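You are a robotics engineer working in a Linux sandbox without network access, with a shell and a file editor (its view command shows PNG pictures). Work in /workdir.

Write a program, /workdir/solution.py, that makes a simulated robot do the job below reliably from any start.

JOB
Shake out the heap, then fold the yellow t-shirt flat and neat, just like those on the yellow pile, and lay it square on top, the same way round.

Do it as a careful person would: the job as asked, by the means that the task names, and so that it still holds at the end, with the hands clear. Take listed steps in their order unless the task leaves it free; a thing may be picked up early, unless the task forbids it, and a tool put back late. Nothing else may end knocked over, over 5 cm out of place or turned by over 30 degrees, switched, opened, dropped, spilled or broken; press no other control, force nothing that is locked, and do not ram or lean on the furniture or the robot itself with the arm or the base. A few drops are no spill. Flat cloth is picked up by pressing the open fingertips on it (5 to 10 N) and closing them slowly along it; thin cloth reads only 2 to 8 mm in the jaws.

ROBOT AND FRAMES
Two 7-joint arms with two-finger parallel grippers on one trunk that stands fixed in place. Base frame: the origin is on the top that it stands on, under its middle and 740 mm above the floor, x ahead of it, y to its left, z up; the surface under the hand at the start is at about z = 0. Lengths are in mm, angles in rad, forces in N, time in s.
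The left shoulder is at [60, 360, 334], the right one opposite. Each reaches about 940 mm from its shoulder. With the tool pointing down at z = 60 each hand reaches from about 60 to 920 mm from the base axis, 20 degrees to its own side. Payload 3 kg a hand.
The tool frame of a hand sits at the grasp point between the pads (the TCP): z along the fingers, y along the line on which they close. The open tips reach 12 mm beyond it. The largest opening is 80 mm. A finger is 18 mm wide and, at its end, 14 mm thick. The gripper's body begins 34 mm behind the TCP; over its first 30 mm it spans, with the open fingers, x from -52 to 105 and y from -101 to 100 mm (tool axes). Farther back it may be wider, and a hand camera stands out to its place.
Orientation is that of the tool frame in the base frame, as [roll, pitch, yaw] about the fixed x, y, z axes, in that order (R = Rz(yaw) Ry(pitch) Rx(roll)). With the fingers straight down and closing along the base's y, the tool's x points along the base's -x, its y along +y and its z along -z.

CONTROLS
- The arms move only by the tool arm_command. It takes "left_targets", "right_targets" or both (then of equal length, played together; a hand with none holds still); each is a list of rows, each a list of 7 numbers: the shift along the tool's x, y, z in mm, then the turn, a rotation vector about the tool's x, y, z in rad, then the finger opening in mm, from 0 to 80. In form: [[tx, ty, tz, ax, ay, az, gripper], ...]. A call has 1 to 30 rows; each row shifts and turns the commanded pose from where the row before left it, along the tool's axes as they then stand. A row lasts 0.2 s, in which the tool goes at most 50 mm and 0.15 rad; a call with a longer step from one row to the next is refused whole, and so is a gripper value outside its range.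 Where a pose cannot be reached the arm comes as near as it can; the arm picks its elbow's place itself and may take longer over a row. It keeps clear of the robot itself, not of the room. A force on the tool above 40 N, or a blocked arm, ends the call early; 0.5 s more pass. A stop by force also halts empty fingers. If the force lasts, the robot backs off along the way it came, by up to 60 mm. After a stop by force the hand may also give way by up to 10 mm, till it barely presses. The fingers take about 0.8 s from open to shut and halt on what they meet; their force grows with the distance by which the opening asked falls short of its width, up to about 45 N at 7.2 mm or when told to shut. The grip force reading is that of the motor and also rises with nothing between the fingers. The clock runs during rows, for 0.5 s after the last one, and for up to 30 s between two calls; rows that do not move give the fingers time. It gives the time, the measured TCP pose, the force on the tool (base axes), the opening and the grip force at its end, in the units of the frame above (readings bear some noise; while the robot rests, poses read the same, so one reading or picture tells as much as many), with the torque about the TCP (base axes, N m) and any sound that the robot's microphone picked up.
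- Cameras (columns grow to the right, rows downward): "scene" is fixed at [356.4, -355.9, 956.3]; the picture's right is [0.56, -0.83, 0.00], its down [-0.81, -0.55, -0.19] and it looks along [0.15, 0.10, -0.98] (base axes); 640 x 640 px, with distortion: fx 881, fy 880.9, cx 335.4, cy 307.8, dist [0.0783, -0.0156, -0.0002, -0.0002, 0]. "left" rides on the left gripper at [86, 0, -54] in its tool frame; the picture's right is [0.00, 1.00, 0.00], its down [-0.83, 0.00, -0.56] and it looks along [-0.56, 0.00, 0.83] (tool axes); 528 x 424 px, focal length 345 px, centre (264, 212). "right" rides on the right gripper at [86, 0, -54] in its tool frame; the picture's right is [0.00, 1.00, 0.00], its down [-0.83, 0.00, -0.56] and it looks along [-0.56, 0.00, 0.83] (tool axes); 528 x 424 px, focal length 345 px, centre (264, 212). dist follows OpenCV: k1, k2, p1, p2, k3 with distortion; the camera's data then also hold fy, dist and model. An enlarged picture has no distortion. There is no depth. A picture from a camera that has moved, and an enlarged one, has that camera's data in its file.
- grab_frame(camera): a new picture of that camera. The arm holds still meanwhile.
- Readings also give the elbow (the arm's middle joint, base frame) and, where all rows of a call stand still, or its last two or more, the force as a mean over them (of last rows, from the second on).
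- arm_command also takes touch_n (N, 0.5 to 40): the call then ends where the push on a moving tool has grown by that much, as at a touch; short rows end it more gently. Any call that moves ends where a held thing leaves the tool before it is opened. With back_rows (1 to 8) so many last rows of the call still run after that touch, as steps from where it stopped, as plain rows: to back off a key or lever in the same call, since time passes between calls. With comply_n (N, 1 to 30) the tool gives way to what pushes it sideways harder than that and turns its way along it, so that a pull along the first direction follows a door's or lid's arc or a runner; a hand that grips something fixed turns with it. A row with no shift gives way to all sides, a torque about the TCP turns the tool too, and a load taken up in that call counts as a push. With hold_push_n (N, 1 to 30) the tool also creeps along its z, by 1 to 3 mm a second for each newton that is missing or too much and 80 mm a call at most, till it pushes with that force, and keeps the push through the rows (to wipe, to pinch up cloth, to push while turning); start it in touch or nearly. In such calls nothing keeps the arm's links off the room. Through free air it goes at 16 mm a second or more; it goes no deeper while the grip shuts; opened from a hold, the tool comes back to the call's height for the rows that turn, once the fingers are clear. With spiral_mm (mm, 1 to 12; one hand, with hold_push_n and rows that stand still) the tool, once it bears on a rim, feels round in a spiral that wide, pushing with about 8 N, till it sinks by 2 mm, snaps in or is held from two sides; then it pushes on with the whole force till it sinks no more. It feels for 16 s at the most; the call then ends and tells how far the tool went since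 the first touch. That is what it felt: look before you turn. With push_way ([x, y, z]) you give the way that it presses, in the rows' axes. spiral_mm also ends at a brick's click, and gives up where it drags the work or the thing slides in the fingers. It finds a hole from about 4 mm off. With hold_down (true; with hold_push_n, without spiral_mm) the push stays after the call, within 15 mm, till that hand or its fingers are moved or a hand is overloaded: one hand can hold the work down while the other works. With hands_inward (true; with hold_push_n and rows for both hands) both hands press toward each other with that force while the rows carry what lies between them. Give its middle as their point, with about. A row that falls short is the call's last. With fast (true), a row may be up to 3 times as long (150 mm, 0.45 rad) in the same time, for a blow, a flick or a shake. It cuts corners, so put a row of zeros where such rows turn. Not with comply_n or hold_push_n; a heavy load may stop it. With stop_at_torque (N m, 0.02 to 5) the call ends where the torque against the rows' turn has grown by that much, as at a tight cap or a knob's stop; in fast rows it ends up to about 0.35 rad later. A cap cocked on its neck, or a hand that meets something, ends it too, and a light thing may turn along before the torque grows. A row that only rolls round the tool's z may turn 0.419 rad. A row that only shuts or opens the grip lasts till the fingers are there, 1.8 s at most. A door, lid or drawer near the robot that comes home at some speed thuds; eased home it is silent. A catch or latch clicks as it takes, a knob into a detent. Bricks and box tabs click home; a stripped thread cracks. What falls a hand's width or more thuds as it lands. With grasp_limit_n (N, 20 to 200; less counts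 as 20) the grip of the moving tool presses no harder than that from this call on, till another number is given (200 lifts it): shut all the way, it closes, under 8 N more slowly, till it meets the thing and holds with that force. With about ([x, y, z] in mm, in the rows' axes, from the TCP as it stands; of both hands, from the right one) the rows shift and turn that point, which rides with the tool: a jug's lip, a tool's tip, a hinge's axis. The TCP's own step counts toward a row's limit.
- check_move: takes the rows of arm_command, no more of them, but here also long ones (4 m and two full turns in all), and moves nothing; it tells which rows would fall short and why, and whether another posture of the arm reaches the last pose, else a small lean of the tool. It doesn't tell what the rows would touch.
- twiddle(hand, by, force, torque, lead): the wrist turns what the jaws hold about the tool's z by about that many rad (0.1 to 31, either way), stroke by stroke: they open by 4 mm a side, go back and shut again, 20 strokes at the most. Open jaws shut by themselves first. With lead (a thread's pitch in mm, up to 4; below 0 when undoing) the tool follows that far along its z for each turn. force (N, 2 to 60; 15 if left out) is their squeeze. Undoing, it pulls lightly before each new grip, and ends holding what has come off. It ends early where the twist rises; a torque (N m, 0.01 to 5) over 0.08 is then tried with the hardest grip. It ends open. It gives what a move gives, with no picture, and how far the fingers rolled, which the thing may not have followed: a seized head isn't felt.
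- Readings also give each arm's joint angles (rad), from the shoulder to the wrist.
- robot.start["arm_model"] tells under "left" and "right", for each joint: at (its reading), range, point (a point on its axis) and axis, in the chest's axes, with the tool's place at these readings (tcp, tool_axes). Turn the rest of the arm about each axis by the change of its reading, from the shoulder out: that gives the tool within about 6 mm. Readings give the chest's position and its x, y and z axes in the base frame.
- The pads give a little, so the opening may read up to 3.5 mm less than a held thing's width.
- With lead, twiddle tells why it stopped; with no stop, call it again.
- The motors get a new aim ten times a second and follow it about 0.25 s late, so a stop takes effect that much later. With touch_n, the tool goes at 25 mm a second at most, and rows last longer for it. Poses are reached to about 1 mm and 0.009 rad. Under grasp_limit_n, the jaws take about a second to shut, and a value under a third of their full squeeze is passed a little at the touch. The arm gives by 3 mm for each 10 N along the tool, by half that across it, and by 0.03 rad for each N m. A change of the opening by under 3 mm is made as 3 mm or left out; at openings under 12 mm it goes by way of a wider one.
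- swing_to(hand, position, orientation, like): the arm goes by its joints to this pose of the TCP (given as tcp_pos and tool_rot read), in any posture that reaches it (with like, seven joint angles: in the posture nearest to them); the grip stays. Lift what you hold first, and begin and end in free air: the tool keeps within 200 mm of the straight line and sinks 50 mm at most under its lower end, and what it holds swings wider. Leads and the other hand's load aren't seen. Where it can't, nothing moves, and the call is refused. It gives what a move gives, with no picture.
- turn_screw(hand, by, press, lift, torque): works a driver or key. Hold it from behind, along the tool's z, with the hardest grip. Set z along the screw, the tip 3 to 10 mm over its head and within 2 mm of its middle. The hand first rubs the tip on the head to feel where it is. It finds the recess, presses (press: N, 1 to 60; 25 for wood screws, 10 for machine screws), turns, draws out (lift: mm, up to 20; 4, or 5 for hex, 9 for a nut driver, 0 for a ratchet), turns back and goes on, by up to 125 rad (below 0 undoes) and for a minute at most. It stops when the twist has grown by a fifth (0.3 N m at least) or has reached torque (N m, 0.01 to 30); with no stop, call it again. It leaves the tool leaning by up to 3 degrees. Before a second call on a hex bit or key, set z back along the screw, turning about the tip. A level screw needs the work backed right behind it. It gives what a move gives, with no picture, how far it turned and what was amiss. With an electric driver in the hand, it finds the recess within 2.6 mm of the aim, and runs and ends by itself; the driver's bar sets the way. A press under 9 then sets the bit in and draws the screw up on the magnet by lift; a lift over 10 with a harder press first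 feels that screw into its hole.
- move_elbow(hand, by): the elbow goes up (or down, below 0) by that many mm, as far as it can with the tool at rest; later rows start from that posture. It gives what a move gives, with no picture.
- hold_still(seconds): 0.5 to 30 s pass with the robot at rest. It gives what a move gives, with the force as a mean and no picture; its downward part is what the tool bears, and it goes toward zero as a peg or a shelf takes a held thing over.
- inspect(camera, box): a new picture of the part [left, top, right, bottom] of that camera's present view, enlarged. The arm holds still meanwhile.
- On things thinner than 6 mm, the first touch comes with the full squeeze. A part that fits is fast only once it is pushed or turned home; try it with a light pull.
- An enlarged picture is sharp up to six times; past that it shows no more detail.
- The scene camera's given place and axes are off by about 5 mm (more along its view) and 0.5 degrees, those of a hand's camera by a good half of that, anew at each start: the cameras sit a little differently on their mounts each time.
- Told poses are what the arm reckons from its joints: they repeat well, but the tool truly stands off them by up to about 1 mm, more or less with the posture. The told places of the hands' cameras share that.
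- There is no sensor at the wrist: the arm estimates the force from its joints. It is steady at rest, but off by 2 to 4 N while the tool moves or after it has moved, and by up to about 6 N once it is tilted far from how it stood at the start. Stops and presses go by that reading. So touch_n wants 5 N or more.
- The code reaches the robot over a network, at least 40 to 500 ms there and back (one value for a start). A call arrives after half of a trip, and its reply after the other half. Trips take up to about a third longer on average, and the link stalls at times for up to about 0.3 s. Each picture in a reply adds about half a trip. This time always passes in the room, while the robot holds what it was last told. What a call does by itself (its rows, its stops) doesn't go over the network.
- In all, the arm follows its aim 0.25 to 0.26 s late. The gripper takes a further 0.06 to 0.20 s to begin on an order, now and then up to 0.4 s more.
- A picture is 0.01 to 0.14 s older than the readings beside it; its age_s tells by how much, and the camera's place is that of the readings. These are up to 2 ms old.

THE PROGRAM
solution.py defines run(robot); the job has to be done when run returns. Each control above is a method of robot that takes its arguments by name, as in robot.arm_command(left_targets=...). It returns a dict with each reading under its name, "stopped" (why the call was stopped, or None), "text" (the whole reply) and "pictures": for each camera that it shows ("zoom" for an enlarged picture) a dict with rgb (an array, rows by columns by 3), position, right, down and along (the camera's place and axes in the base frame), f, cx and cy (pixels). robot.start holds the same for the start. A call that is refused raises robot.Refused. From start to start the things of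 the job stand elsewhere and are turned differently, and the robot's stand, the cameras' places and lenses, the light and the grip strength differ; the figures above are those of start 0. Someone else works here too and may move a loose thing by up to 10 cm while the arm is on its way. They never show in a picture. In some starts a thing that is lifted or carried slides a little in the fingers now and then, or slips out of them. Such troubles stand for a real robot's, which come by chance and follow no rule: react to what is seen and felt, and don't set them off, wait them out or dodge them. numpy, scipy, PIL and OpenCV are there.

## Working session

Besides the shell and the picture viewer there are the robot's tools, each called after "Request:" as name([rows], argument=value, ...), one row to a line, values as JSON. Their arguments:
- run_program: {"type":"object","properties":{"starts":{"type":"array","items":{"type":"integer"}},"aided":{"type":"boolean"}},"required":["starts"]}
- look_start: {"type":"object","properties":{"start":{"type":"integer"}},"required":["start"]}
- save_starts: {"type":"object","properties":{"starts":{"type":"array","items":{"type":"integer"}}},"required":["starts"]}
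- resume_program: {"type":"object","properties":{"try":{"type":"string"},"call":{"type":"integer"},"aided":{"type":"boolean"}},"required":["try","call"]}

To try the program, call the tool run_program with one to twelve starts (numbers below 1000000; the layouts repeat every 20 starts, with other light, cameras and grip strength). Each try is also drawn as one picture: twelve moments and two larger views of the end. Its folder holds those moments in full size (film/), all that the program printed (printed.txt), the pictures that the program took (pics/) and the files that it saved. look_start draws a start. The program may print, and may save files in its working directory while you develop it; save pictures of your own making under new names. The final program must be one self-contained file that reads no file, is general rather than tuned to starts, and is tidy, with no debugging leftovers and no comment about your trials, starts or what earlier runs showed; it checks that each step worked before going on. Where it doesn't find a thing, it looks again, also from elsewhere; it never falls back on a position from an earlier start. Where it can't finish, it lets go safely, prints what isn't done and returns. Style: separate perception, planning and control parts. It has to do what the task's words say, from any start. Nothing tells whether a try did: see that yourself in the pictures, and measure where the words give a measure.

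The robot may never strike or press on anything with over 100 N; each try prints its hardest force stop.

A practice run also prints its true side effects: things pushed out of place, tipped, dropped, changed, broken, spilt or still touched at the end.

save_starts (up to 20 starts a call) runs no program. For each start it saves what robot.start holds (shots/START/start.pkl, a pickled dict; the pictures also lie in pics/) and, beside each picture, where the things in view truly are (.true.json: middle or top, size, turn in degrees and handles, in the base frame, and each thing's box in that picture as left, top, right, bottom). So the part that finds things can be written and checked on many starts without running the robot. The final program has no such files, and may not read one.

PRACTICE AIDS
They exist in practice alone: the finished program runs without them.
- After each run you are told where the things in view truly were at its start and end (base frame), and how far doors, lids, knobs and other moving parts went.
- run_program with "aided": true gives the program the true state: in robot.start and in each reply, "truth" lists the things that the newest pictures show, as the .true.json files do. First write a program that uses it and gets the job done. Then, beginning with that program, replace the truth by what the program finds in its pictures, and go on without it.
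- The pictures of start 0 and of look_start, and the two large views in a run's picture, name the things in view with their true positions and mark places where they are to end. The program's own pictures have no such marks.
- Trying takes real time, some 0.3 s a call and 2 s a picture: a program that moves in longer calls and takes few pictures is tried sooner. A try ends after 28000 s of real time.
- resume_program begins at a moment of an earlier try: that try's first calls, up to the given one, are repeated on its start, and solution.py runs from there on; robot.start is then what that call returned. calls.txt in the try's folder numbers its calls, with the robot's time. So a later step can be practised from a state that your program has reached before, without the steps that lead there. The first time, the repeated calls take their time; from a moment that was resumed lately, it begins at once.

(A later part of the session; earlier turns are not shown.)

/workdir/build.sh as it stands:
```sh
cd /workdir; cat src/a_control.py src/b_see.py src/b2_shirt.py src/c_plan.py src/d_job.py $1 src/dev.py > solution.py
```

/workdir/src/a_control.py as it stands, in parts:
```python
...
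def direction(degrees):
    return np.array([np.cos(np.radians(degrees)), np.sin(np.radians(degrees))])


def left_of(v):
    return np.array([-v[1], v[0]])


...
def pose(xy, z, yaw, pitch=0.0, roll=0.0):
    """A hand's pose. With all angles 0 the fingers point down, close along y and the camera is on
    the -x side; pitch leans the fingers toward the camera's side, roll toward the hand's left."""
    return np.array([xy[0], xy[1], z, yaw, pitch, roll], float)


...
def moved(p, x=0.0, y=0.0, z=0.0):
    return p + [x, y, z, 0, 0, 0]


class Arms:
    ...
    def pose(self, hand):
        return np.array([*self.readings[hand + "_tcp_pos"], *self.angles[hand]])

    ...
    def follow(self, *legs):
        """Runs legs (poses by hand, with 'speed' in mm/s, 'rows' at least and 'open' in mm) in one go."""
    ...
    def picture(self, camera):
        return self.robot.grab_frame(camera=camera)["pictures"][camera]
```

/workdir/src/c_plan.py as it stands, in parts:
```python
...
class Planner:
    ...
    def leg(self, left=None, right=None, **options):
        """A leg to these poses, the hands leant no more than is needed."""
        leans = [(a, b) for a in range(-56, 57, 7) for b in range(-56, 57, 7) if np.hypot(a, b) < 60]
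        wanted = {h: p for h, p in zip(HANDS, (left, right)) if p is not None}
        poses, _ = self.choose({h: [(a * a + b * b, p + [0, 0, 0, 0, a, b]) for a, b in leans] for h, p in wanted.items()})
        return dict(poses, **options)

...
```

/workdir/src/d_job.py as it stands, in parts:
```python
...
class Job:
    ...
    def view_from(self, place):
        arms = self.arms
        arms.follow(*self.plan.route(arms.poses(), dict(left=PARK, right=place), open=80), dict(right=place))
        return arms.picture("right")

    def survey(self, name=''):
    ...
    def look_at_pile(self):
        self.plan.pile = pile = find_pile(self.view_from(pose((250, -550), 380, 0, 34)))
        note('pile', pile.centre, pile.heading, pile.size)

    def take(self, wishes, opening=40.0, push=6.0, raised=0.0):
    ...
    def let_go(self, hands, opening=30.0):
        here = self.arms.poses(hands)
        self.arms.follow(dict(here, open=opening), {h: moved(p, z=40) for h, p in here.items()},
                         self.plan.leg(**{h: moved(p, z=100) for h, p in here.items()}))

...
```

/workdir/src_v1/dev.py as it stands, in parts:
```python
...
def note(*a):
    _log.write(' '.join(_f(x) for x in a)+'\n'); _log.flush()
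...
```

View /workdir/view/a.png

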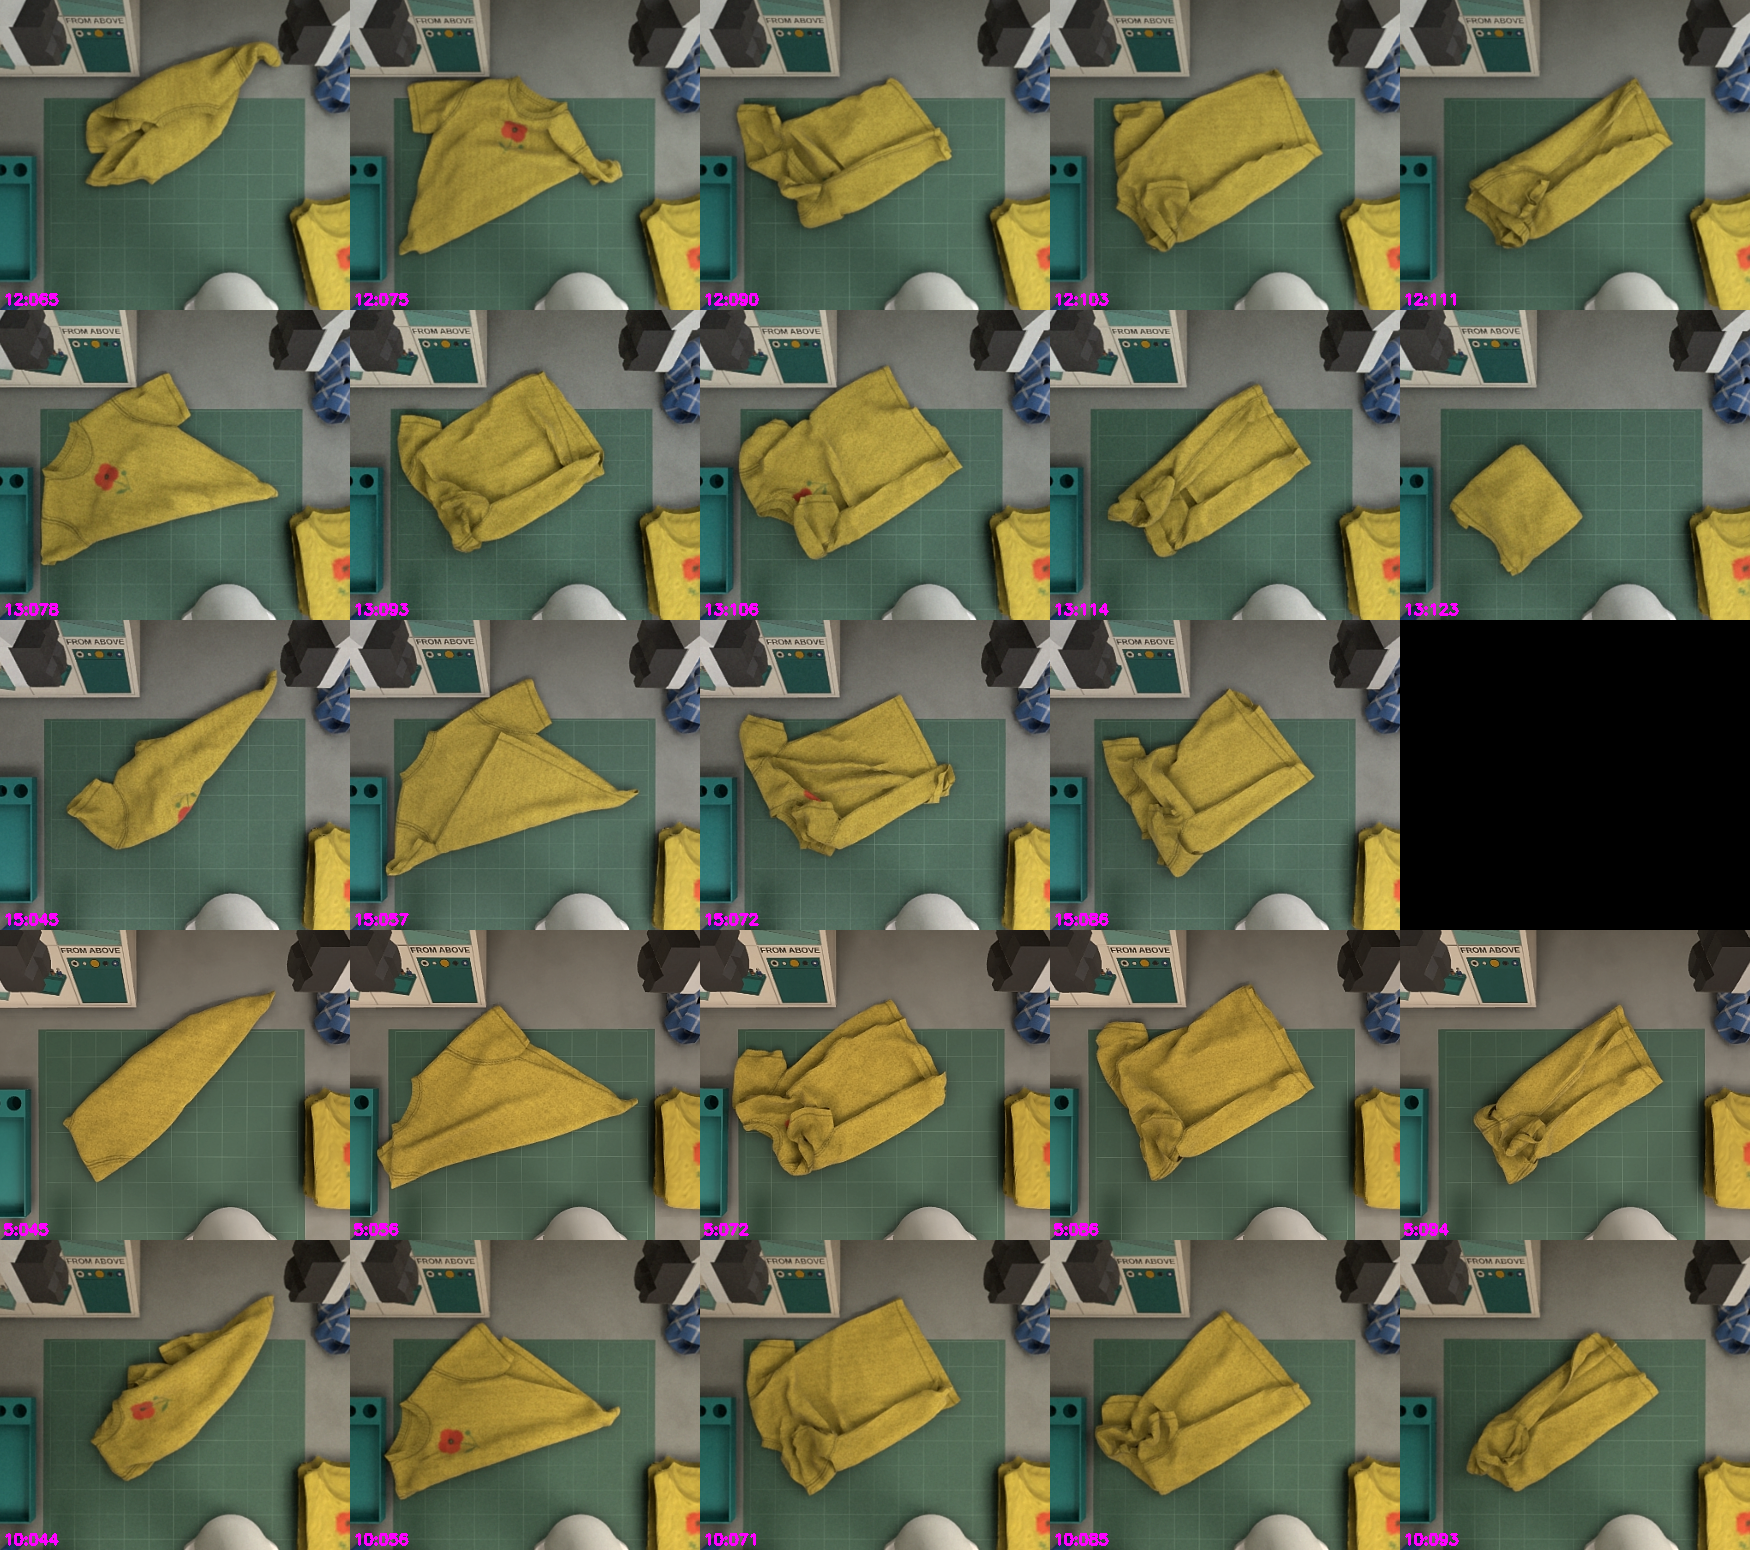

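```bash
cd /workdir; ls runs/009_start13 runs/009_start13/film; tail -32 runs/009_start13/log.txt | cut -c1-250; cat mont.py; python mont.py 3 600x480 runs/009_start13/pics/123_right.png runs/009_start13/pics/132_right.png runs/009_start13/pics/133_scene.png runs/009_start13/pics/135_right.png runs/009_start13/pics/138_right.png runs/009_start13/pics/140_right.png
```

```text
runs/009_start13:
calls.txt
film
film.png
log.txt
pics
printed.txt
solution.py

runs/009_start13/film:
00_0s.png
01_22s.png
02_45s.png
03_67s.png
04_92s.png
05_113s.png
06_129s.png
07_155s.png
08_187s.png
09_227s.png
10_272s.png
11_308s.png
look strip area 68437
strip [[-93 112] [-92 110] [-84 105] [-77 97] [-73 84]] -14.45 388
grips {left:[510 -312 16.64 -102 -20 0.00] right:[382 -398 14.30 33 0.00 0.00]}
 #88 t=256.7/1773  l[515 -313 25] w39.9 F[-4, -3, 1] q3=0.2 r[382 -395 19.20] w39.9 F[-2, -1, 2] q3=0.0 
 #89 t=258.3/1784 PUSH l[515 -316 19.10] w40.3 F[-4, 0, 3] q3=0.2 r[381 -395 16.70] w39.9 F[0, -2, 4] q3=-0.0 
 #90 t=262.4/1810 PUSH l[514 -317 18.90] w3.8 F[-6, -2, 7] q3=0.2 r[382 -395 16.50] w3.8 F[0, 0, 6] q3=-0.0 
arc [[[-14.18 0.00] [0.00 7.00]] [[-8.36 0.00] [7.00 14.00]] [[-9.55 0.00] [21 7.00]] [[-14.00 -7.00] [28 7.00]] [[-14.00 -7.00] [28 7.00]] [[-14.00 -7.00] [21 -14.00]] [[-7.00 0.00] [14.00 -21]] [[-7.00 0.00] [14.00 -14.00]]]
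 #91 t=268.4/1840  l[303 -47 27] w3.8 F[-4, -2, 7] q3=1.0 r[188 -148 30] w3.8 F[0, 0, 2] q3=2.0 
 #92 t=270.4/1850  l[304 -47 125] w29.6 F[-2, -2, 1] q3=1.3 r[189 -149 129] w29.6 F[-1, -2, 1] q3=1.3 
 #93 t=272.4/1855  l[396 301 420] w79.8 F[-3, -3, 1] q3=2.4 r[430 -243 499] w80.2 F[-1, 0, 0] q3=0.6 
 #94 TRUE right [[177 -114 5.00] [274 -11.00 6.00] [311 -120 23] [296 -106 16.00]] [262 -81 2.00] 0.26 46 box [[153 -129 12.00] [268 -266 13.00] [412 -147 10.00] [283 -4.00 8.00]]
look packet area 38330
 #95 t=274.7/1858  l[400 300 420] w79.8 F[-3, -4, 0] q3=2.4 r[250 -549 378] w80.2 F[0, -1, 1] q3=0.1 
 #96 TRUE right [[177 -114 5.00] [274 -11.00 6.00] [311 -120 23] [296 -106 16.00]] [262 -81 2.00] 0.26 46 box [[153 -129 12.00] [268 -266 13.00] [412 -147 10.00] [283 -4.00 8.00]]
pile [181 -577] 6.75 [179 218]
packet 208 212 edge to back 185
grips {right:[247 -85 14.30 203 0.00 0.00]}
 #97 t=279.0/1864  r[246 -83 30] w60.0 F[-2, -1, 4] q3=0.0 
 #98 t=280.6/1872 PUSH r[246 -83 27] w60.0 F[-2, -1, 6] q3=0.0 
 #99 t=283.2/1890 PUSH r[246 -82 25] w4.6 F[0, -2, 7] q3=-0.0 
 #100 t=289.8/1928  r[386 -301 279] w3.8 F[1, 0, 1] q3=0.4 
 #101 t=294.0/1959  r[400 -482 278] w3.8 F[0, 0, 0] q3=0.9 
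 #102 TRUE right [[358 -522 174] [347 -496 209] [391 -445 211] [392 -487 97]] [346 -502 116] 0.11 286 box [[353 -415 200] [345 -565 180] [439 -518 95] [431 -385 159]]
 #103 TRUE scene [[360 -521 173] [348 -495 209] [390 -444 211] [394 -483 97]] [348 -499 115] 0.11 286 box [[352 -414 200] [352 -566 177] [443 -511 95] [430 -383 160]]
lay [[-83 0.00 -70] [-83 0.00 -80] [-83 0.00 -80] [-83 0.00 -80] [-83 0.00 -76] [-83 0.00 -58] [-83 0.00 -45] [-83 0.00 -43]] [100 34 34 33 33 28 5.54 12.77]
 #104 t=299.5/1995  r[234 -569 64] w3.8 F[0, 0, 4] q3=0.8 
 #105 TRUE right [[190 -685 72] [180 -579 115] [181 -530 81] [148 -564 55]] [116 -614 76] 0.17 122 box [[87 -516 83] [175 -708 54] [190 -696 70] [164 -474 71]]
 #106 t=302.6/2009  r[304 -563 214] w19.8 F[0, 0, 0] q3=1.0 
 #107 t=305.9/2011  l[400 300 421] w79.8 F[-2, -1, 0] q3=2.4 r[251 -551 380] w79.4 F[1, -2, 1] q3=0.3 
 #108 TRUE right [[199 -690 40] [173 -577 113] [175 -528 86] [147 -564 55]] [112 -614 71] 0.18 123 box [[83 -510 86] [164 -697 27] [236 -641 51] [152 -469 65]]
 #109 t=307.8/2013  l[400 300 419] w79.8 F[-4, -2, 1] q3=2.4 r[430 -547 200] w79.4 F[-1, 1, 3] q3=0.5 
 #110 TRUE right [[199 -690 40] [173 -577 113] [175 -528 86] [147 -564 55]] [112 -614 71] 0.18 123 box [[83 -510 86] [164 -697 27] [236 -641 51] [152 -469 65]]
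import sys,glob,cv2,numpy as np,os
def tile(files,cols,size,out,gain=1.25):
    ims=[]
    for f in files:
        im=cv2.imread(f); h,w=im.shape[:2]; k=min(size[0]/w,size[1]/h)
        im=cv2.resize(im,(int(w*k),int(h*k)),interpolation=cv2.INTER_AREA if k<1 else cv2.INTER_CUBIC)
        t=np.zeros((size[1],size[0],3),'u1'); t[:im.shape[0],:im.shape[1]]=np.clip(im*gain,0,255)
        p=f.split('/'); cv2.putText(t,(p[1].split('start')[-1] if len(p)>2 else '')+':'+p[-1][:-4],(3,15),0,0.5,(255,0,255),1 if size[0]<300 else 2)
        ims.append(t)
    while len(ims)%cols: ims.append(np.zeros_like(ims[0]))
    cv2.imwrite(out,np.vstack([np.hstack(ims[i:i+cols]) for i in range(0,len(ims),cols)]))
if __name__=='__main__':
    cols=int(sys.argv[1]); s=[int(x) for x in sys.argv[2].split('x')]; s=s*2 if len(s)==1 else s
    files=[f for f in sys.argv[3:] if '/000_' not in f]
    tile(files,cols,s,'view/a.png'); print(len(files))
6
```

View /workdir/view/a.png

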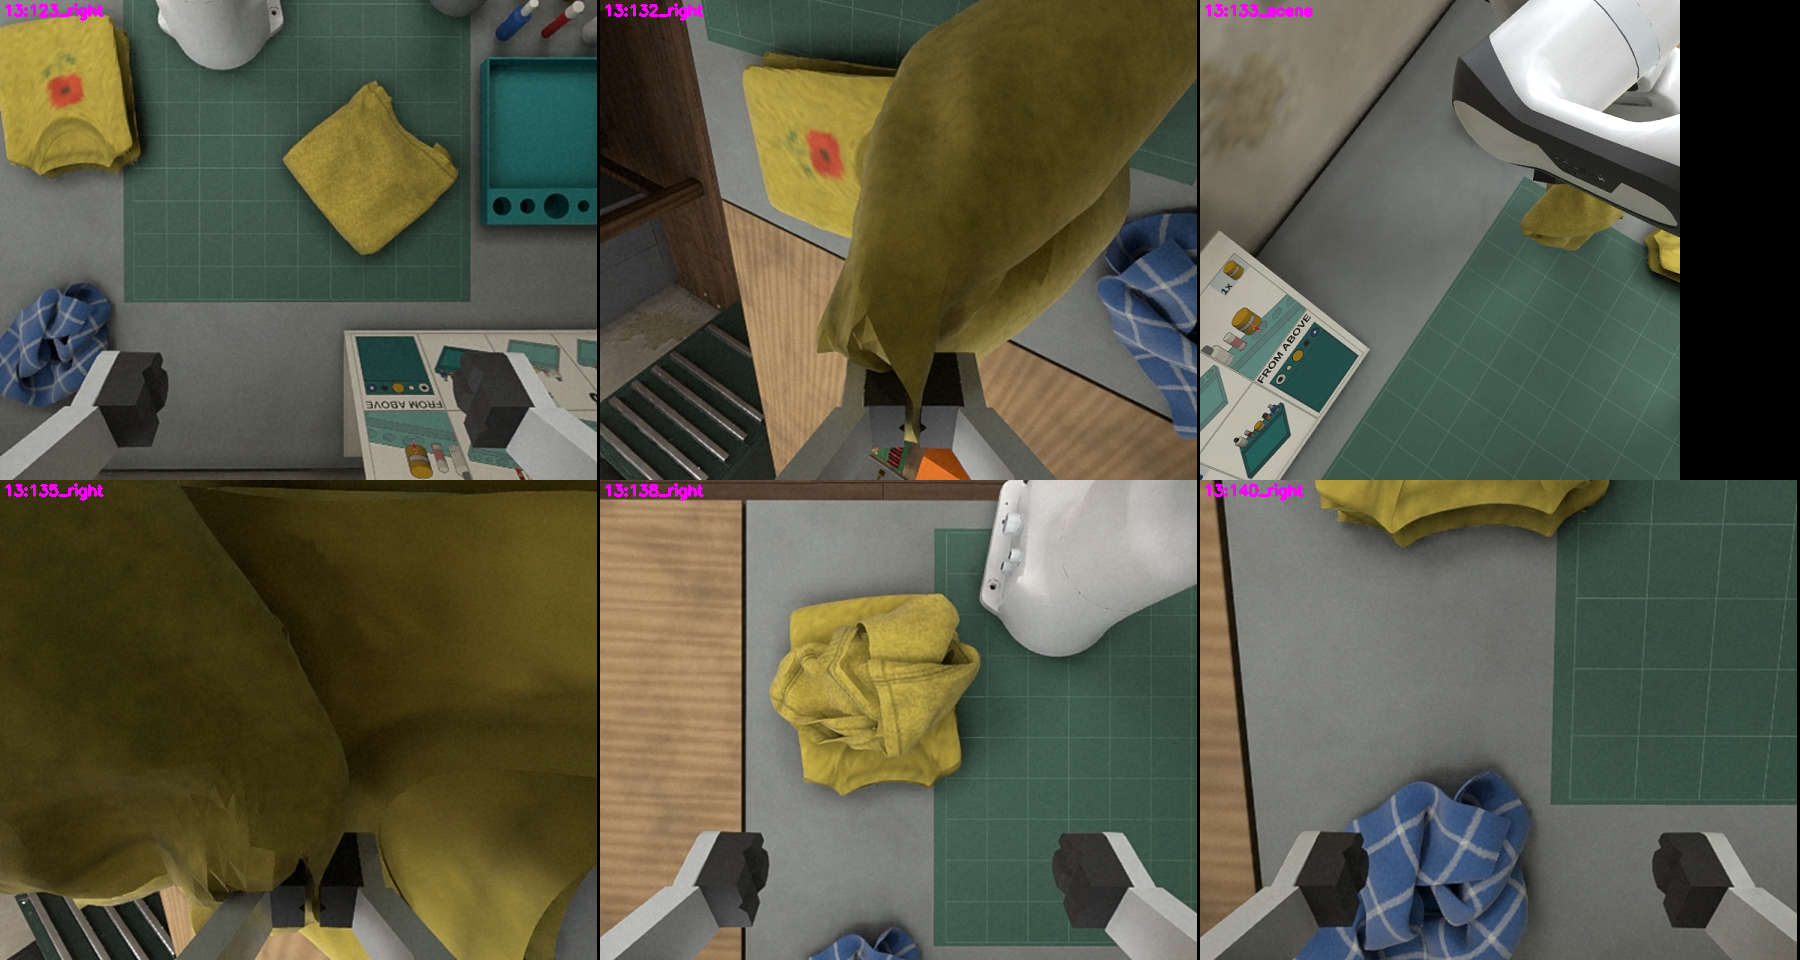

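```bash
cd /workdir; sed -n '90,100p' runs/009_start13/calls.txt | cut -c1-160; mkdir -p x; cat > x/carry1.py <<'E'

def run(robot):
    job = Job(robot); arms, plan = job.arms, job.plan
    job.look_at_pile()
    angle = 128
    for k in range(2):
        packet = job.survey('packet')
        u = direction(angle)
        along = (packet.outline - packet.centre) @ u
        across = (packet.outline - packet.centre) @ left_of(u)
        middle = (across[along < -40].max() + across[along < -40].min()) / 2
        edge = along[abs(across - middle) < 12].min()
        point = packet.centre + u * (edge + 14) + left_of(u) * middle
        grip = job.take({"right": (point, angle, angle - 90)}, 60, 8, 6)["right"]
        L = 195
        arms.follow(dict(left=pose((380, 150), 330, -90, -30), speed=400))
        legs = [plan.leg(right=moved(grip, *(u * L * (1 - np.cos(a))), L * np.sin(a))) for a in np.radians([20, 45, 70, 90])]
        arms.follow(*legs[:2]); arms.picture("left")
        arms.follow(*legs[2:], dict(right=pose((380, -220), 300, 0)), dict(right=pose((380, -220), 300, 0), rows=3))
        arms.picture("left"); arms.picture("right")
        arms.follow(dict(right=pose((380, -220), 300, 90)), dict(right=pose((380, -220), 300, 90), rows=3))
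        arms.picture("left")
        end = np.array([400., -300.]); angle = 90
        p = lambda s, z, **o: dict(right=pose(end + (0, s), z, 0), **o)
        arms.follow(p(L + 15, L + 40), p(L + 15, L + 40, rows=3), p(L, L + 10, speed=150), p(L * .5, L * .6, speed=150))
        arms.picture("left")
        arms.follow(p(20, 50, speed=150), p(0, 32, speed=100))
        job.let_go(["right"], 40)
    job.survey('end')
E
sh build.sh x/carry1.py
```

```text
90 262.4 s arm_command
91 268.4 s arm_command
92 270.4 s arm_command
93 272.4 s arm_command
94 272.5 s grab_frame
95 274.7 s arm_command
96 274.8 s grab_frame
97 279.0 s arm_command
98 280.6 s arm_command
99 283.2 s arm_command
100 289.8 s arm_command
```

Request:
resume_program(try="009_start13", call=95, aided=true)

```text
start 13: the program ran to its end; ended at 342 s after 38 calls; force stops 0; side effects: none; picture: runs/010_start13/film.png
truly, at the start (base frame, mm): yellow t-shirt middle [333.0, -354.0, 35.0], its own corners (two of the hem, then the upper outer ends) [[377.0, -362.0, 1.0], [327.0, -382.0, 2.0], [218.0, -364.0, 1.0], [373.0, -297.0, 1.0]], the middle of its top edge [303.0, -354.0, 56.0], 18% lying open; caddy leaflet middle [624.0, 35.0, 133.0], turned -90.0 degrees; folded yellow t-shirt middle [181.0, -582.0, 31.0], turned -84.0 degrees; folded yellow t-shirt middle [192.0, -573.0, 10.0], turned -86.0 degrees; checked cloth middle [545.0, -604.0, 18.0], its own corners [[558.0, -573.0, 1.0], [454.0, -569.0, 37.0], [487.0, -541.0, 25.0], [600.0, -737.0, 6.0]], 30% lying open
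truly, at the end (base frame, mm): yellow t-shirt middle [410.0, -209.0, 21.0], its own corners (two of the hem, then the upper outer ends) [[319.0, -144.0, 34.0], [407.0, -124.0, 23.0], [495.0, -101.0, 1.0], [422.0, -180.0, 20.0]], the middle of its top edge [407.0, -153.0, 2.0], 24% lying open
```

```bash
cd /workdir; tail -42 runs/010_start13/log.txt | cut -c1-200 | grep -v TRUE; ls runs/010_start13/pics; python mont.py 4 480x386 $(ls runs/010_start13/pics/*.png | tail -13)
```

```text
pile [181 -576] 5.19 [180 217]
 #3 t=278.6/4  l[400 300 420] w79.8 F[0, -1, 0] q3=2.4 r[428 -238 499] w80.2 F[0, -1, 0] q3=0.6 
look packet area 38342
grips {right:[337 -198 14.30 38 0.00 0.00]}
 #5 t=282.3/11  r[337 -200 26] w60.0 F[-2, 0, 1] q3=0.3 
 #6 t=283.9/22 PUSH r[336 -200 18.70] w60.0 F[-1, -1, 6] q3=0.3 
 #7 t=290.1/68 PUSH r[337 -200 18.50] w6.5 F[0, -1, 7] q3=0.3 
 #8 t=292.1/82  l[380 149 330] w79.8 F[-5, -2, 2] q3=2.0 
 #9 t=293.9/94  r[302 -153 150] w6.1 F[0, 0, 0] q3=1.0 
 #11 t=297.3/118  r[381 -220 300] w4.9 F[0, -2, 1] q3=0.7 
 #14 t=301.0/140  r[380 -220 300] w4.9 F[1, -1, 0] q3=0.4 
 #16 t=306.1/169  r[399 -202 117] w4.9 F[-1, -2, 1] q3=1.0 
 #18 t=308.1/183  r[400 -301 32] w4.9 F[0, -1, 2] q3=0.3 
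 #19 t=310.1/192  r[401 -300 132] w39.9 F[0, 1, 1] q3=0.9 
 #20 t=312.3/193  l[399 300 420] w79.8 F[-4, -2, 0] q3=2.4 r[430 -239 500] w80.2 F[-1, -1, 2] q3=0.8 
look packet area 35677
grips {right:[394 -303 14.30 0.00 0.00 0.00]}
 #22 t=315.8/199  r[394 -304 26] w60.0 F[1, -1, 3] q3=0.4 
 #23 t=317.4/208 PUSH r[395 -304 22] w60.0 F[-1, 0, 3] q3=0.4 
 #24 t=319.8/222 PUSH r[395 -304 18.30] w4.9 F[-1, -1, 7] q3=0.4 
 #25 t=321.8/238  l[380 150 330] w79.8 F[-4, -4, 0] q3=2.0 
 #26 t=324.1/254  r[394 -245 151] w4.9 F[0, -1, 1] q3=1.1 
 #28 t=327.1/275  r[380 -220 300] w4.9 F[0, -1, 1] q3=0.8 
 #31 t=330.7/298  r[380 -221 300] w4.9 F[-1, 0, 1] q3=0.5 
 #33 t=335.7/329  r[400 -202 116] w4.6 F[-1, 0, 0] q3=1.4 
 #35 t=337.8/344  r[400 -301 32] w4.9 F[-1, -1, 1] q3=2.5 
 #36 t=340.0/352  r[401 -300 132] w39.9 F[0, -1, 0] q3=1.2 
 #37 t=342.2/354  l[400 300 420] w79.8 F[0, -3, 0] q3=2.4 r[430 -239 500] w79.8 F[-1, -1, 0] q3=0.9 
look end area 37356
127_right.json
127_right.png
129_right.json
129_right.png
136_left.json
136_left.png
138_left.json
138_left.png
139_right.json
139_right.png
141_left.json
141_left.png
144_left.json
144_left.png
148_right.json
148_right.png
155_left.json
155_left.png
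157_left.json
157_left.png
158_right.json
158_right.png
160_left.json
160_left.png
162_left.json
162_left.png
167_right.json
167_right.png
13
```

View /workdir/view/a.png

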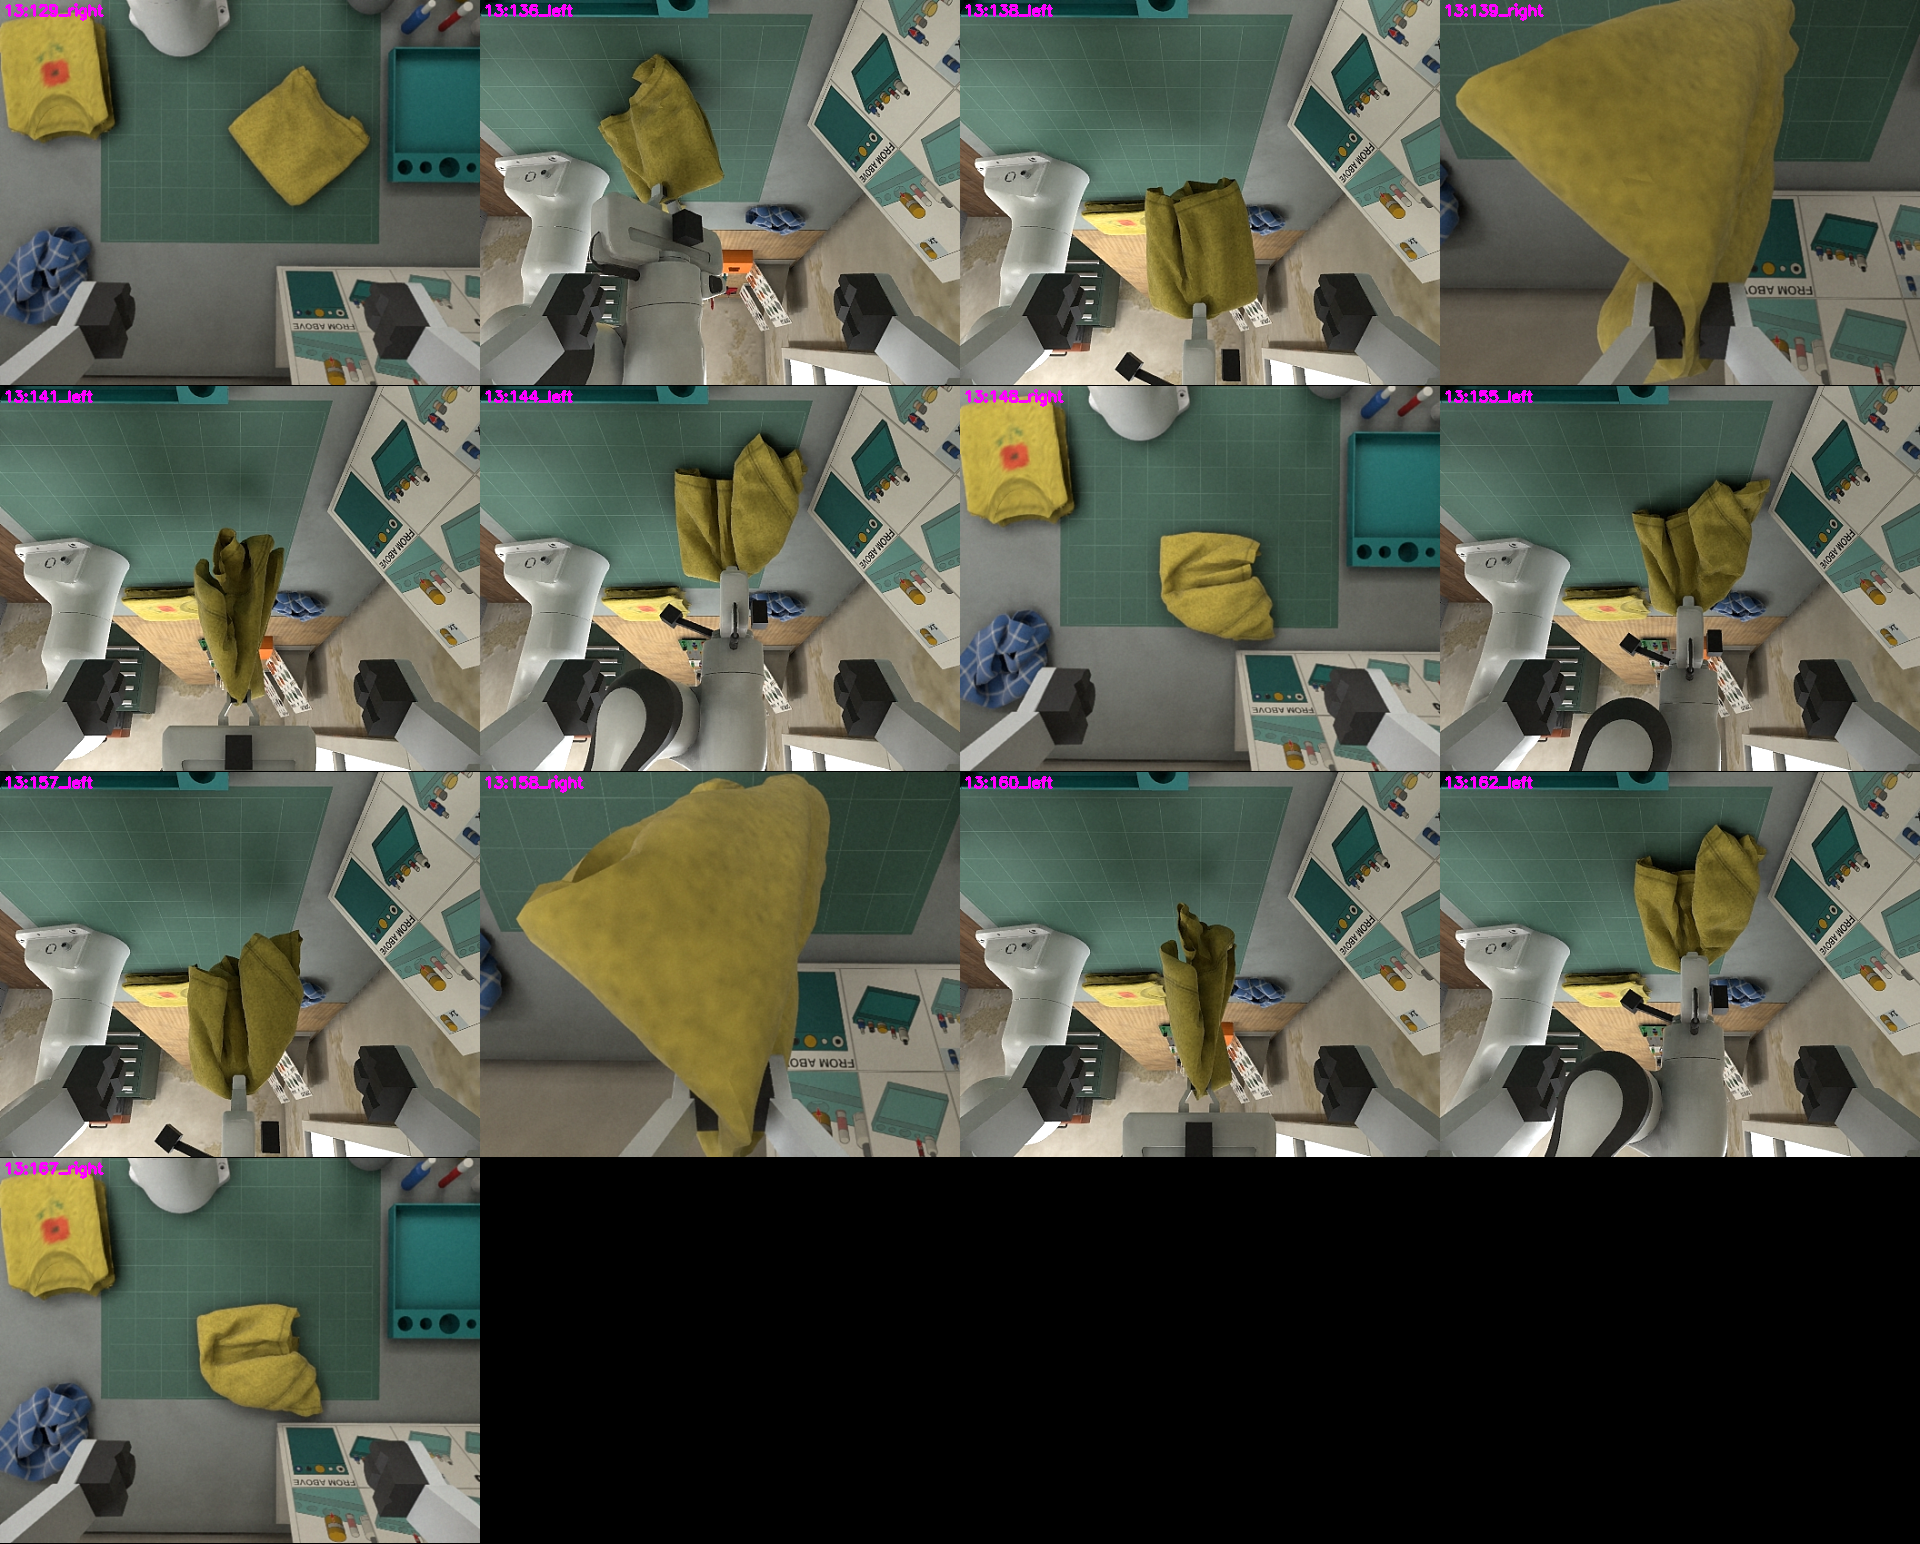

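```bash
cd /workdir; cat > x/carry2.py <<'E'

def run(robot):
    job = Job(robot); arms, plan = job.arms, job.plan
    job.look_at_pile(); pile = plan.pile
    angle = 128
    packet = job.survey('packet')
    u = direction(angle)
    along = (packet.outline - packet.centre) @ u
    across = (packet.outline - packet.centre) @ left_of(u)
    middle = (across[along < -40].max() + across[along < -40].min()) / 2
    edge = along[abs(across - middle) < 12].min()
    point = packet.centre + u * (edge + 14) + left_of(u) * middle
    grip = job.take({"right": (point, angle, angle - 90)}, 60, 8, 6)["right"]
    arms.follow(dict(left=pose((400, -60), 480, -110, 5), speed=400))
    L, R = 165, 110
    w = direction(pile.heading)
    end = pile.centre - w * 95 + w * L
    centre = end + left_of(w) * R
    rear = [(point + u * L, angle - 180)]
    first = centre + R * direction(5)
    rear += [(point + u * L + direction(-52) * 80, -52), (np.array([325., -230]), -65), (np.array([355., -340]), -78)]
    rear += [(centre + R * direction(a), a - 90) for a in np.linspace(5, pile.heading - 90, 7)]
    zs = [30, 30, 30, 30, 45, 70, 85, 85, 80, 75, 72]
    legs = []
    for (p, h), z in zip(rear, zs):
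        legs.append(plan.leg(right=pose(p + L * direction(h), z, grip[3] + h + 52), speed=100))
    note('legs', [l['right'] for l in legs])
    for a, b in ((0, 5), (5, 7), (7, 9), (9, 11)):
        arms.follow(*legs[a:b]); arms.picture("left")
    job.let_go(["right"], 40)
    job.view_from(pose((250, -550), 380, 0, 34))
    arms.follow(dict(right=pose((480, -560), 170, 0, 10), speed=400, open=80))
    arms.picture("right")
E
sh build.sh x/carry2.py
```

```text
(no output)
```

Request:
resume_program(try="009_start13", call=95, aided=true)

```text
start 13: the program ran to its end; ended at 307 s after 21 calls; force stops 0; side effects: none; picture: runs/011_start13/film.png
truly, at the start (base frame, mm): yellow t-shirt middle [333.0, -354.0, 35.0], its own corners (two of the hem, then the upper outer ends) [[377.0, -362.0, 1.0], [327.0, -382.0, 2.0], [218.0, -364.0, 1.0], [373.0, -297.0, 1.0]], the middle of its top edge [303.0, -354.0, 56.0], 18% lying open; caddy leaflet middle [624.0, 35.0, 133.0], turned -90.0 degrees; folded yellow t-shirt middle [181.0, -582.0, 31.0], turned -84.0 degrees; folded yellow t-shirt middle [192.0, -573.0, 10.0], turned -86.0 degrees; checked cloth middle [545.0, -604.0, 18.0], its own corners [[558.0, -573.0, 1.0], [454.0, -569.0, 37.0], [487.0, -541.0, 25.0], [600.0, -737.0, 6.0]], 30% lying open
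truly, at the end (base frame, mm): yellow t-shirt middle [156.0, -604.0, 59.0], its own corners (two of the hem, then the upper outer ends) [[246.0, -530.0, 51.0], [247.0, -683.0, 60.0], [155.0, -622.0, 63.0], [178.0, -625.0, 56.0]], the middle of its top edge [247.0, -653.0, 35.0], 22% lying open; checked cloth middle [544.0, -606.0, 17.0], its own corners [[558.0, -573.0, 1.0], [447.0, -594.0, 22.0], [479.0, -545.0, 27.0], [604.0, -737.0, 3.0]], 31% lying open; folded yellow t-shirt middle [170.0, -584.0, 10.0], turned -96.0 degrees; folded yellow t-shirt middle [138.0, -577.0, 31.0], turned -103.0 degrees
```

```bash
cd /workdir; tail -22 runs/011_start13/log.txt | cut -c1-400 | grep -v TRUE; python mont.py 3 600x480 $(ls runs/011_start13/pics/*.png | tail -6)
```

```text
 #3 t=278.4/4  l[401 300 420] w79.8 F[-1, 0, 0] q3=2.4 r[428 -239 499] w80.2 F[1, -2, 0] q3=0.6 
look packet area 38332
grips {right:[337 -197 14.30 38 0.00 0.00]}
 #5 t=282.0/12  r[337 -199 27] w60.0 F[1, 0, 2] q3=0.3 
 #6 t=283.6/23 PUSH r[337 -199 22] w60.0 F[0, 0, 2] q3=0.3 
 #7 t=286.2/43 PUSH r[336 -199 18.20] w4.6 F[-2, -1, 10] q3=0.2 
 #8 t=288.1/61  l[400 -60 481] w79.8 F[-2, -1, 0] q3=1.8 
legs [[337 -197 30 38 0.00 0.00] [386 -260 30 38 0.00 0.00] [395 -380 30 25 0.00 0.00] [389 -501 30 12.00 0.00 0.00] [363 -614 45 5.00 0.00 0.00] [319 -641 70 -9.83 0.00 0.00] [270 -656 85 -25 0.00 0.00] [219 -657 85 -39 0.00 0.00] [169 -645 80 -54 7.00 0.00] [124 -621 75 -69 14.00 14.00] [86 -586 72 -84 28 0.00]]
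 #9 t=293.7/127  r[365 -615 44] w4.6 F[0, 0, 1] q3=0.4 
 #11 t=295.7/151  r[270 -655 86] w4.2 F[1, -1, 1] q3=0.5 
 #13 t=297.7/176  r[169 -645 80] w4.2 F[0, -1, 3] q3=0.3 
 #15 t=300.7/207  r[87 -587 72] w4.2 F[0, -1, 3] q3=0.2 
 #17 t=302.6/223  r[86 -586 172] w40.3 F[0, 0, 1] q3=0.2 
 #18 t=305.2/225  l[399 300 419] w79.8 F[-2, -3, 0] q3=2.4 r[250 -549 380] w80.2 F[1, -2, 0] q3=0.5 
 #20 t=306.8/228  r[480 -560 170] w80.2 F[-1, 0, 2] q3=0.7 
6
```

View /workdir/view/a.png

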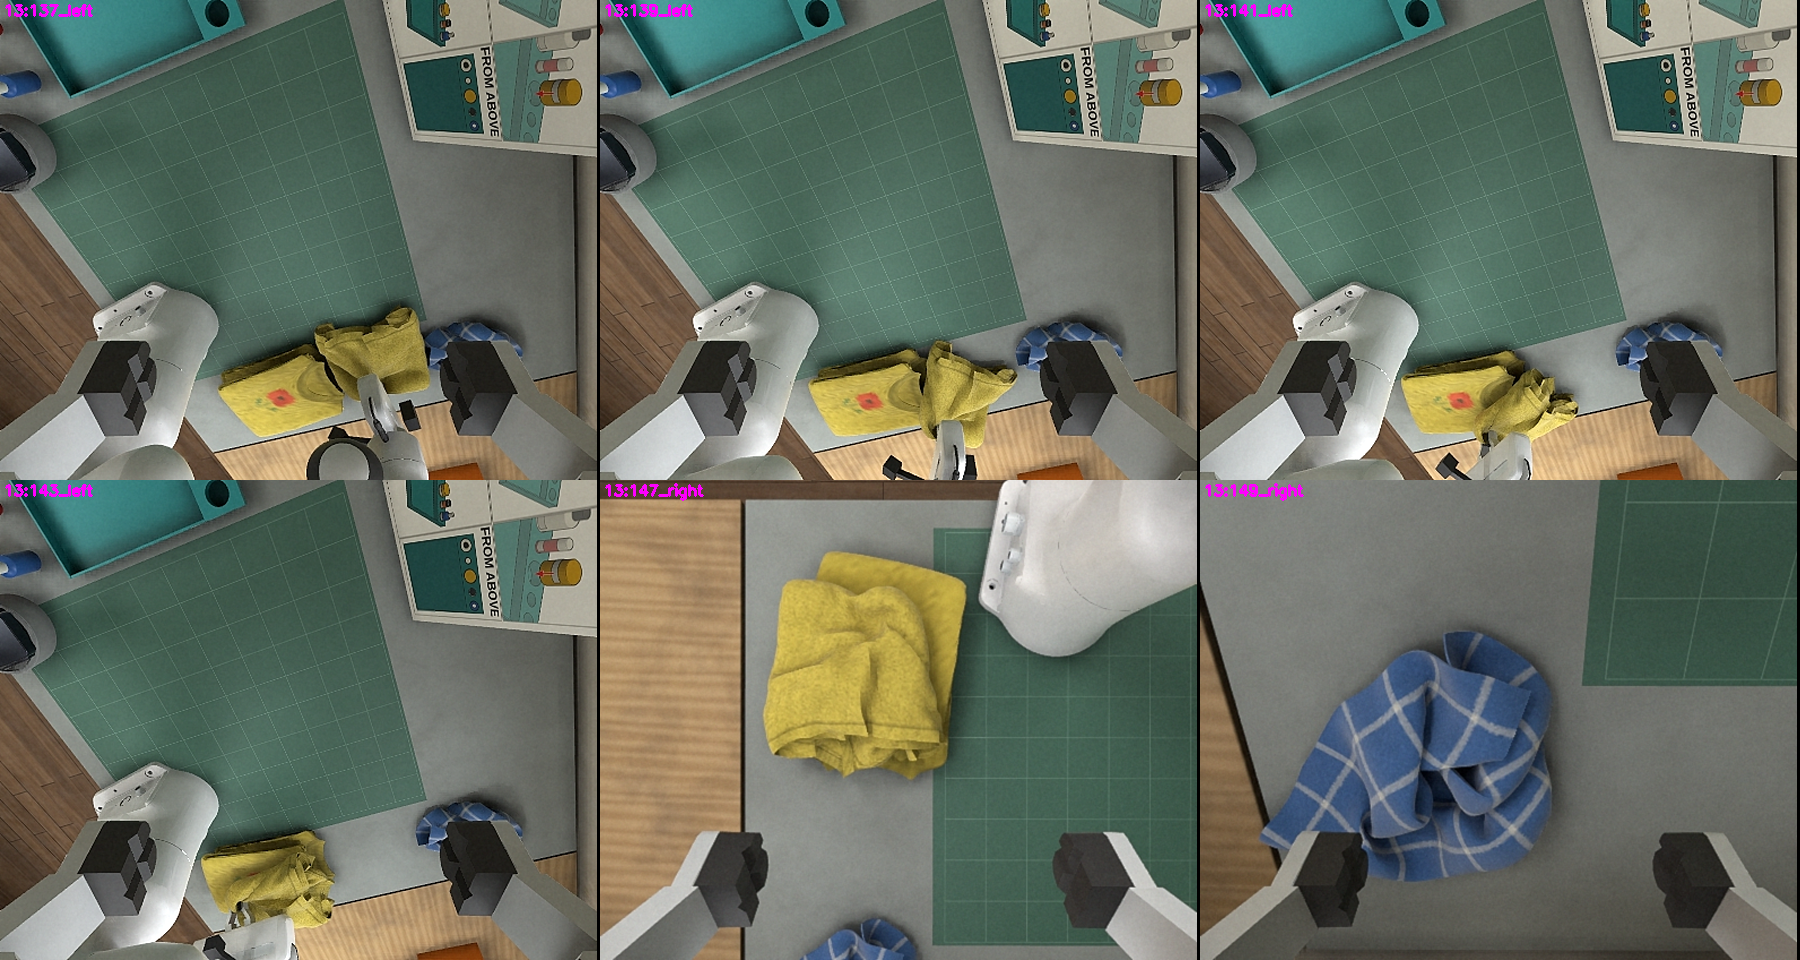

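```bash
cd /workdir; cat > x/carry3.py <<'E'

def run(robot):
    job = Job(robot); arms, plan = job.arms, job.plan
    job.look_at_pile()
    angle = 128
    packet = job.survey('packet')
    u = direction(angle)
    along = (packet.outline - packet.centre) @ u
    across = (packet.outline - packet.centre) @ left_of(u)
    middle = (across[along < -40].max() + across[along < -40].min()) / 2
    edge = along[abs(across - middle) < 12].min()
    point = packet.centre + u * (edge + 14) + left_of(u) * middle
    grip = job.take({"right": (point, angle, angle - 90)}, 60, 8, 6)["right"]
    L = 195
    arms.follow(dict(left=pose((400, 150), 330, -90, -30), speed=400))
    legs = [plan.leg(right=moved(grip, *(u * L * (1 - np.cos(a))), L * np.sin(a))) for a in np.radians([20, 45, 70, 90])]
    arms.follow(*legs, dict(right=moved(legs[-1]['right'], z=60)), dict(right=pose((400, -200), 280, 180), speed=150), dict(right=pose((400, -200), 280, 180), rows=3))
    arms.picture("left")
    end = np.array([400., -350.])
    p = lambda s, z, roll=0, **o: dict(right=pose(end + (0, s), z, 180, 0, roll), **o)
    arms.follow(p(L + 10, L + 50), p(L + 10, L + 50, rows=3), p(L - 20, L + 5, speed=150), p(L * .45, L * .62, -15, speed=150))
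    arms.picture("left")
    arms.follow(p(20, 55, -25, speed=150), p(0, 32, -25, speed=100))
    job.let_go(["right"], 40)
    job.survey('end')
    arms.follow(dict(right=pose((400, -450), 150, 90, -10), speed=400, open=80)); arms.picture("right")
E
sh build.sh x/carry3.py
```

```text
(no output)
```

Request:
resume_program(try="009_start13", call=95, aided=true)

```text
start 13: the program ran to its end; ended at 312 s after 19 calls; force stops 0; side effects: none; picture: runs/012_start13/film.png
truly, at the start (base frame, mm): yellow t-shirt middle [333.0, -354.0, 35.0], its own corners (two of the hem, then the upper outer ends) [[377.0, -362.0, 1.0], [327.0, -382.0, 2.0], [218.0, -364.0, 1.0], [373.0, -297.0, 1.0]], the middle of its top edge [303.0, -354.0, 56.0], 18% lying open; caddy leaflet middle [624.0, 35.0, 133.0], turned -90.0 degrees; folded yellow t-shirt middle [181.0, -582.0, 31.0], turned -84.0 degrees; folded yellow t-shirt middle [192.0, -573.0, 10.0], turned -86.0 degrees; checked cloth middle [545.0, -604.0, 18.0], its own corners [[558.0, -573.0, 1.0], [454.0, -569.0, 37.0], [487.0, -541.0, 25.0], [600.0, -737.0, 6.0]], 30% lying open
truly, at the end (base frame, mm): yellow t-shirt middle [399.0, -287.0, 20.0], its own corners (two of the hem, then the upper outer ends) [[480.0, -245.0, 7.0], [336.0, -217.0, 2.0], [363.0, -240.0, 21.0], [390.0, -242.0, 35.0]], the middle of its top edge [404.0, -152.0, 3.0], 25% lying open; checked cloth middle [545.0, -604.0, 18.0], its own corners [[558.0, -573.0, 1.0], [454.0, -569.0, 37.0], [487.0, -541.0, 25.0], [600.0, -737.0, 6.0]], 30% lying open; folded yellow t-shirt middle [181.0, -582.0, 31.0], turned -84.0 degrees; folded yellow t-shirt middle [192.0, -573.0, 10.0], turned -86.0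 degrees
```

```bash
cd /workdir; tail -8 runs/012_start13/log.txt | cut -c1-300; python mont.py 2 700x560 $(ls runs/012_start13/pics/*.png | tail -4)
```

```text
 #13 TRUE left [[471 -239 5.00] [337 -216 3.00] [361 -225 17.00] [388 -203 25]] [409 -116 7.00] 0.18 133 box [[313 -292 17.00] [447 -293 58] [498 -236 19.00] [384 -102 4.00]]
 #14 t=304.0/190  r[401 -350 33] w4.6 F[0, -1, 1] q3=-2.2 
 #15 t=305.8/205  r[400 -349 133] w40.3 F[-1, -2, 2] q3=-1.6 
 #16 t=309.2/212  l[399 300 420] w79.8 F[-2, -1, -1] q3=2.4 r[430 -239 499] w80.2 F[0, 0, 2] q3=0.1 
 #17 TRUE right [[480 -245 7.00] [336 -217 2.00] [363 -240 21] [390 -242 35]] [404 -152 3.00] 0.25 62 box [[303 -356 20] [488 -361 44] [508 -235 3.00] [381 -138 11.00]]
look end area 37103
 #18 t=312.3/217  r[400 -451 151] w80.2 F[-1, 0, 2] q3=-0.8 
 #19 TRUE right [[480 -245 7.00] [336 -217 2.00] [363 -240 21] [390 -242 35]] [404 -152 3.00] 0.25 62 box [[303 -356 20] [488 -361 44] [508 -235 3.00] [381 -138 11.00]]
4
```

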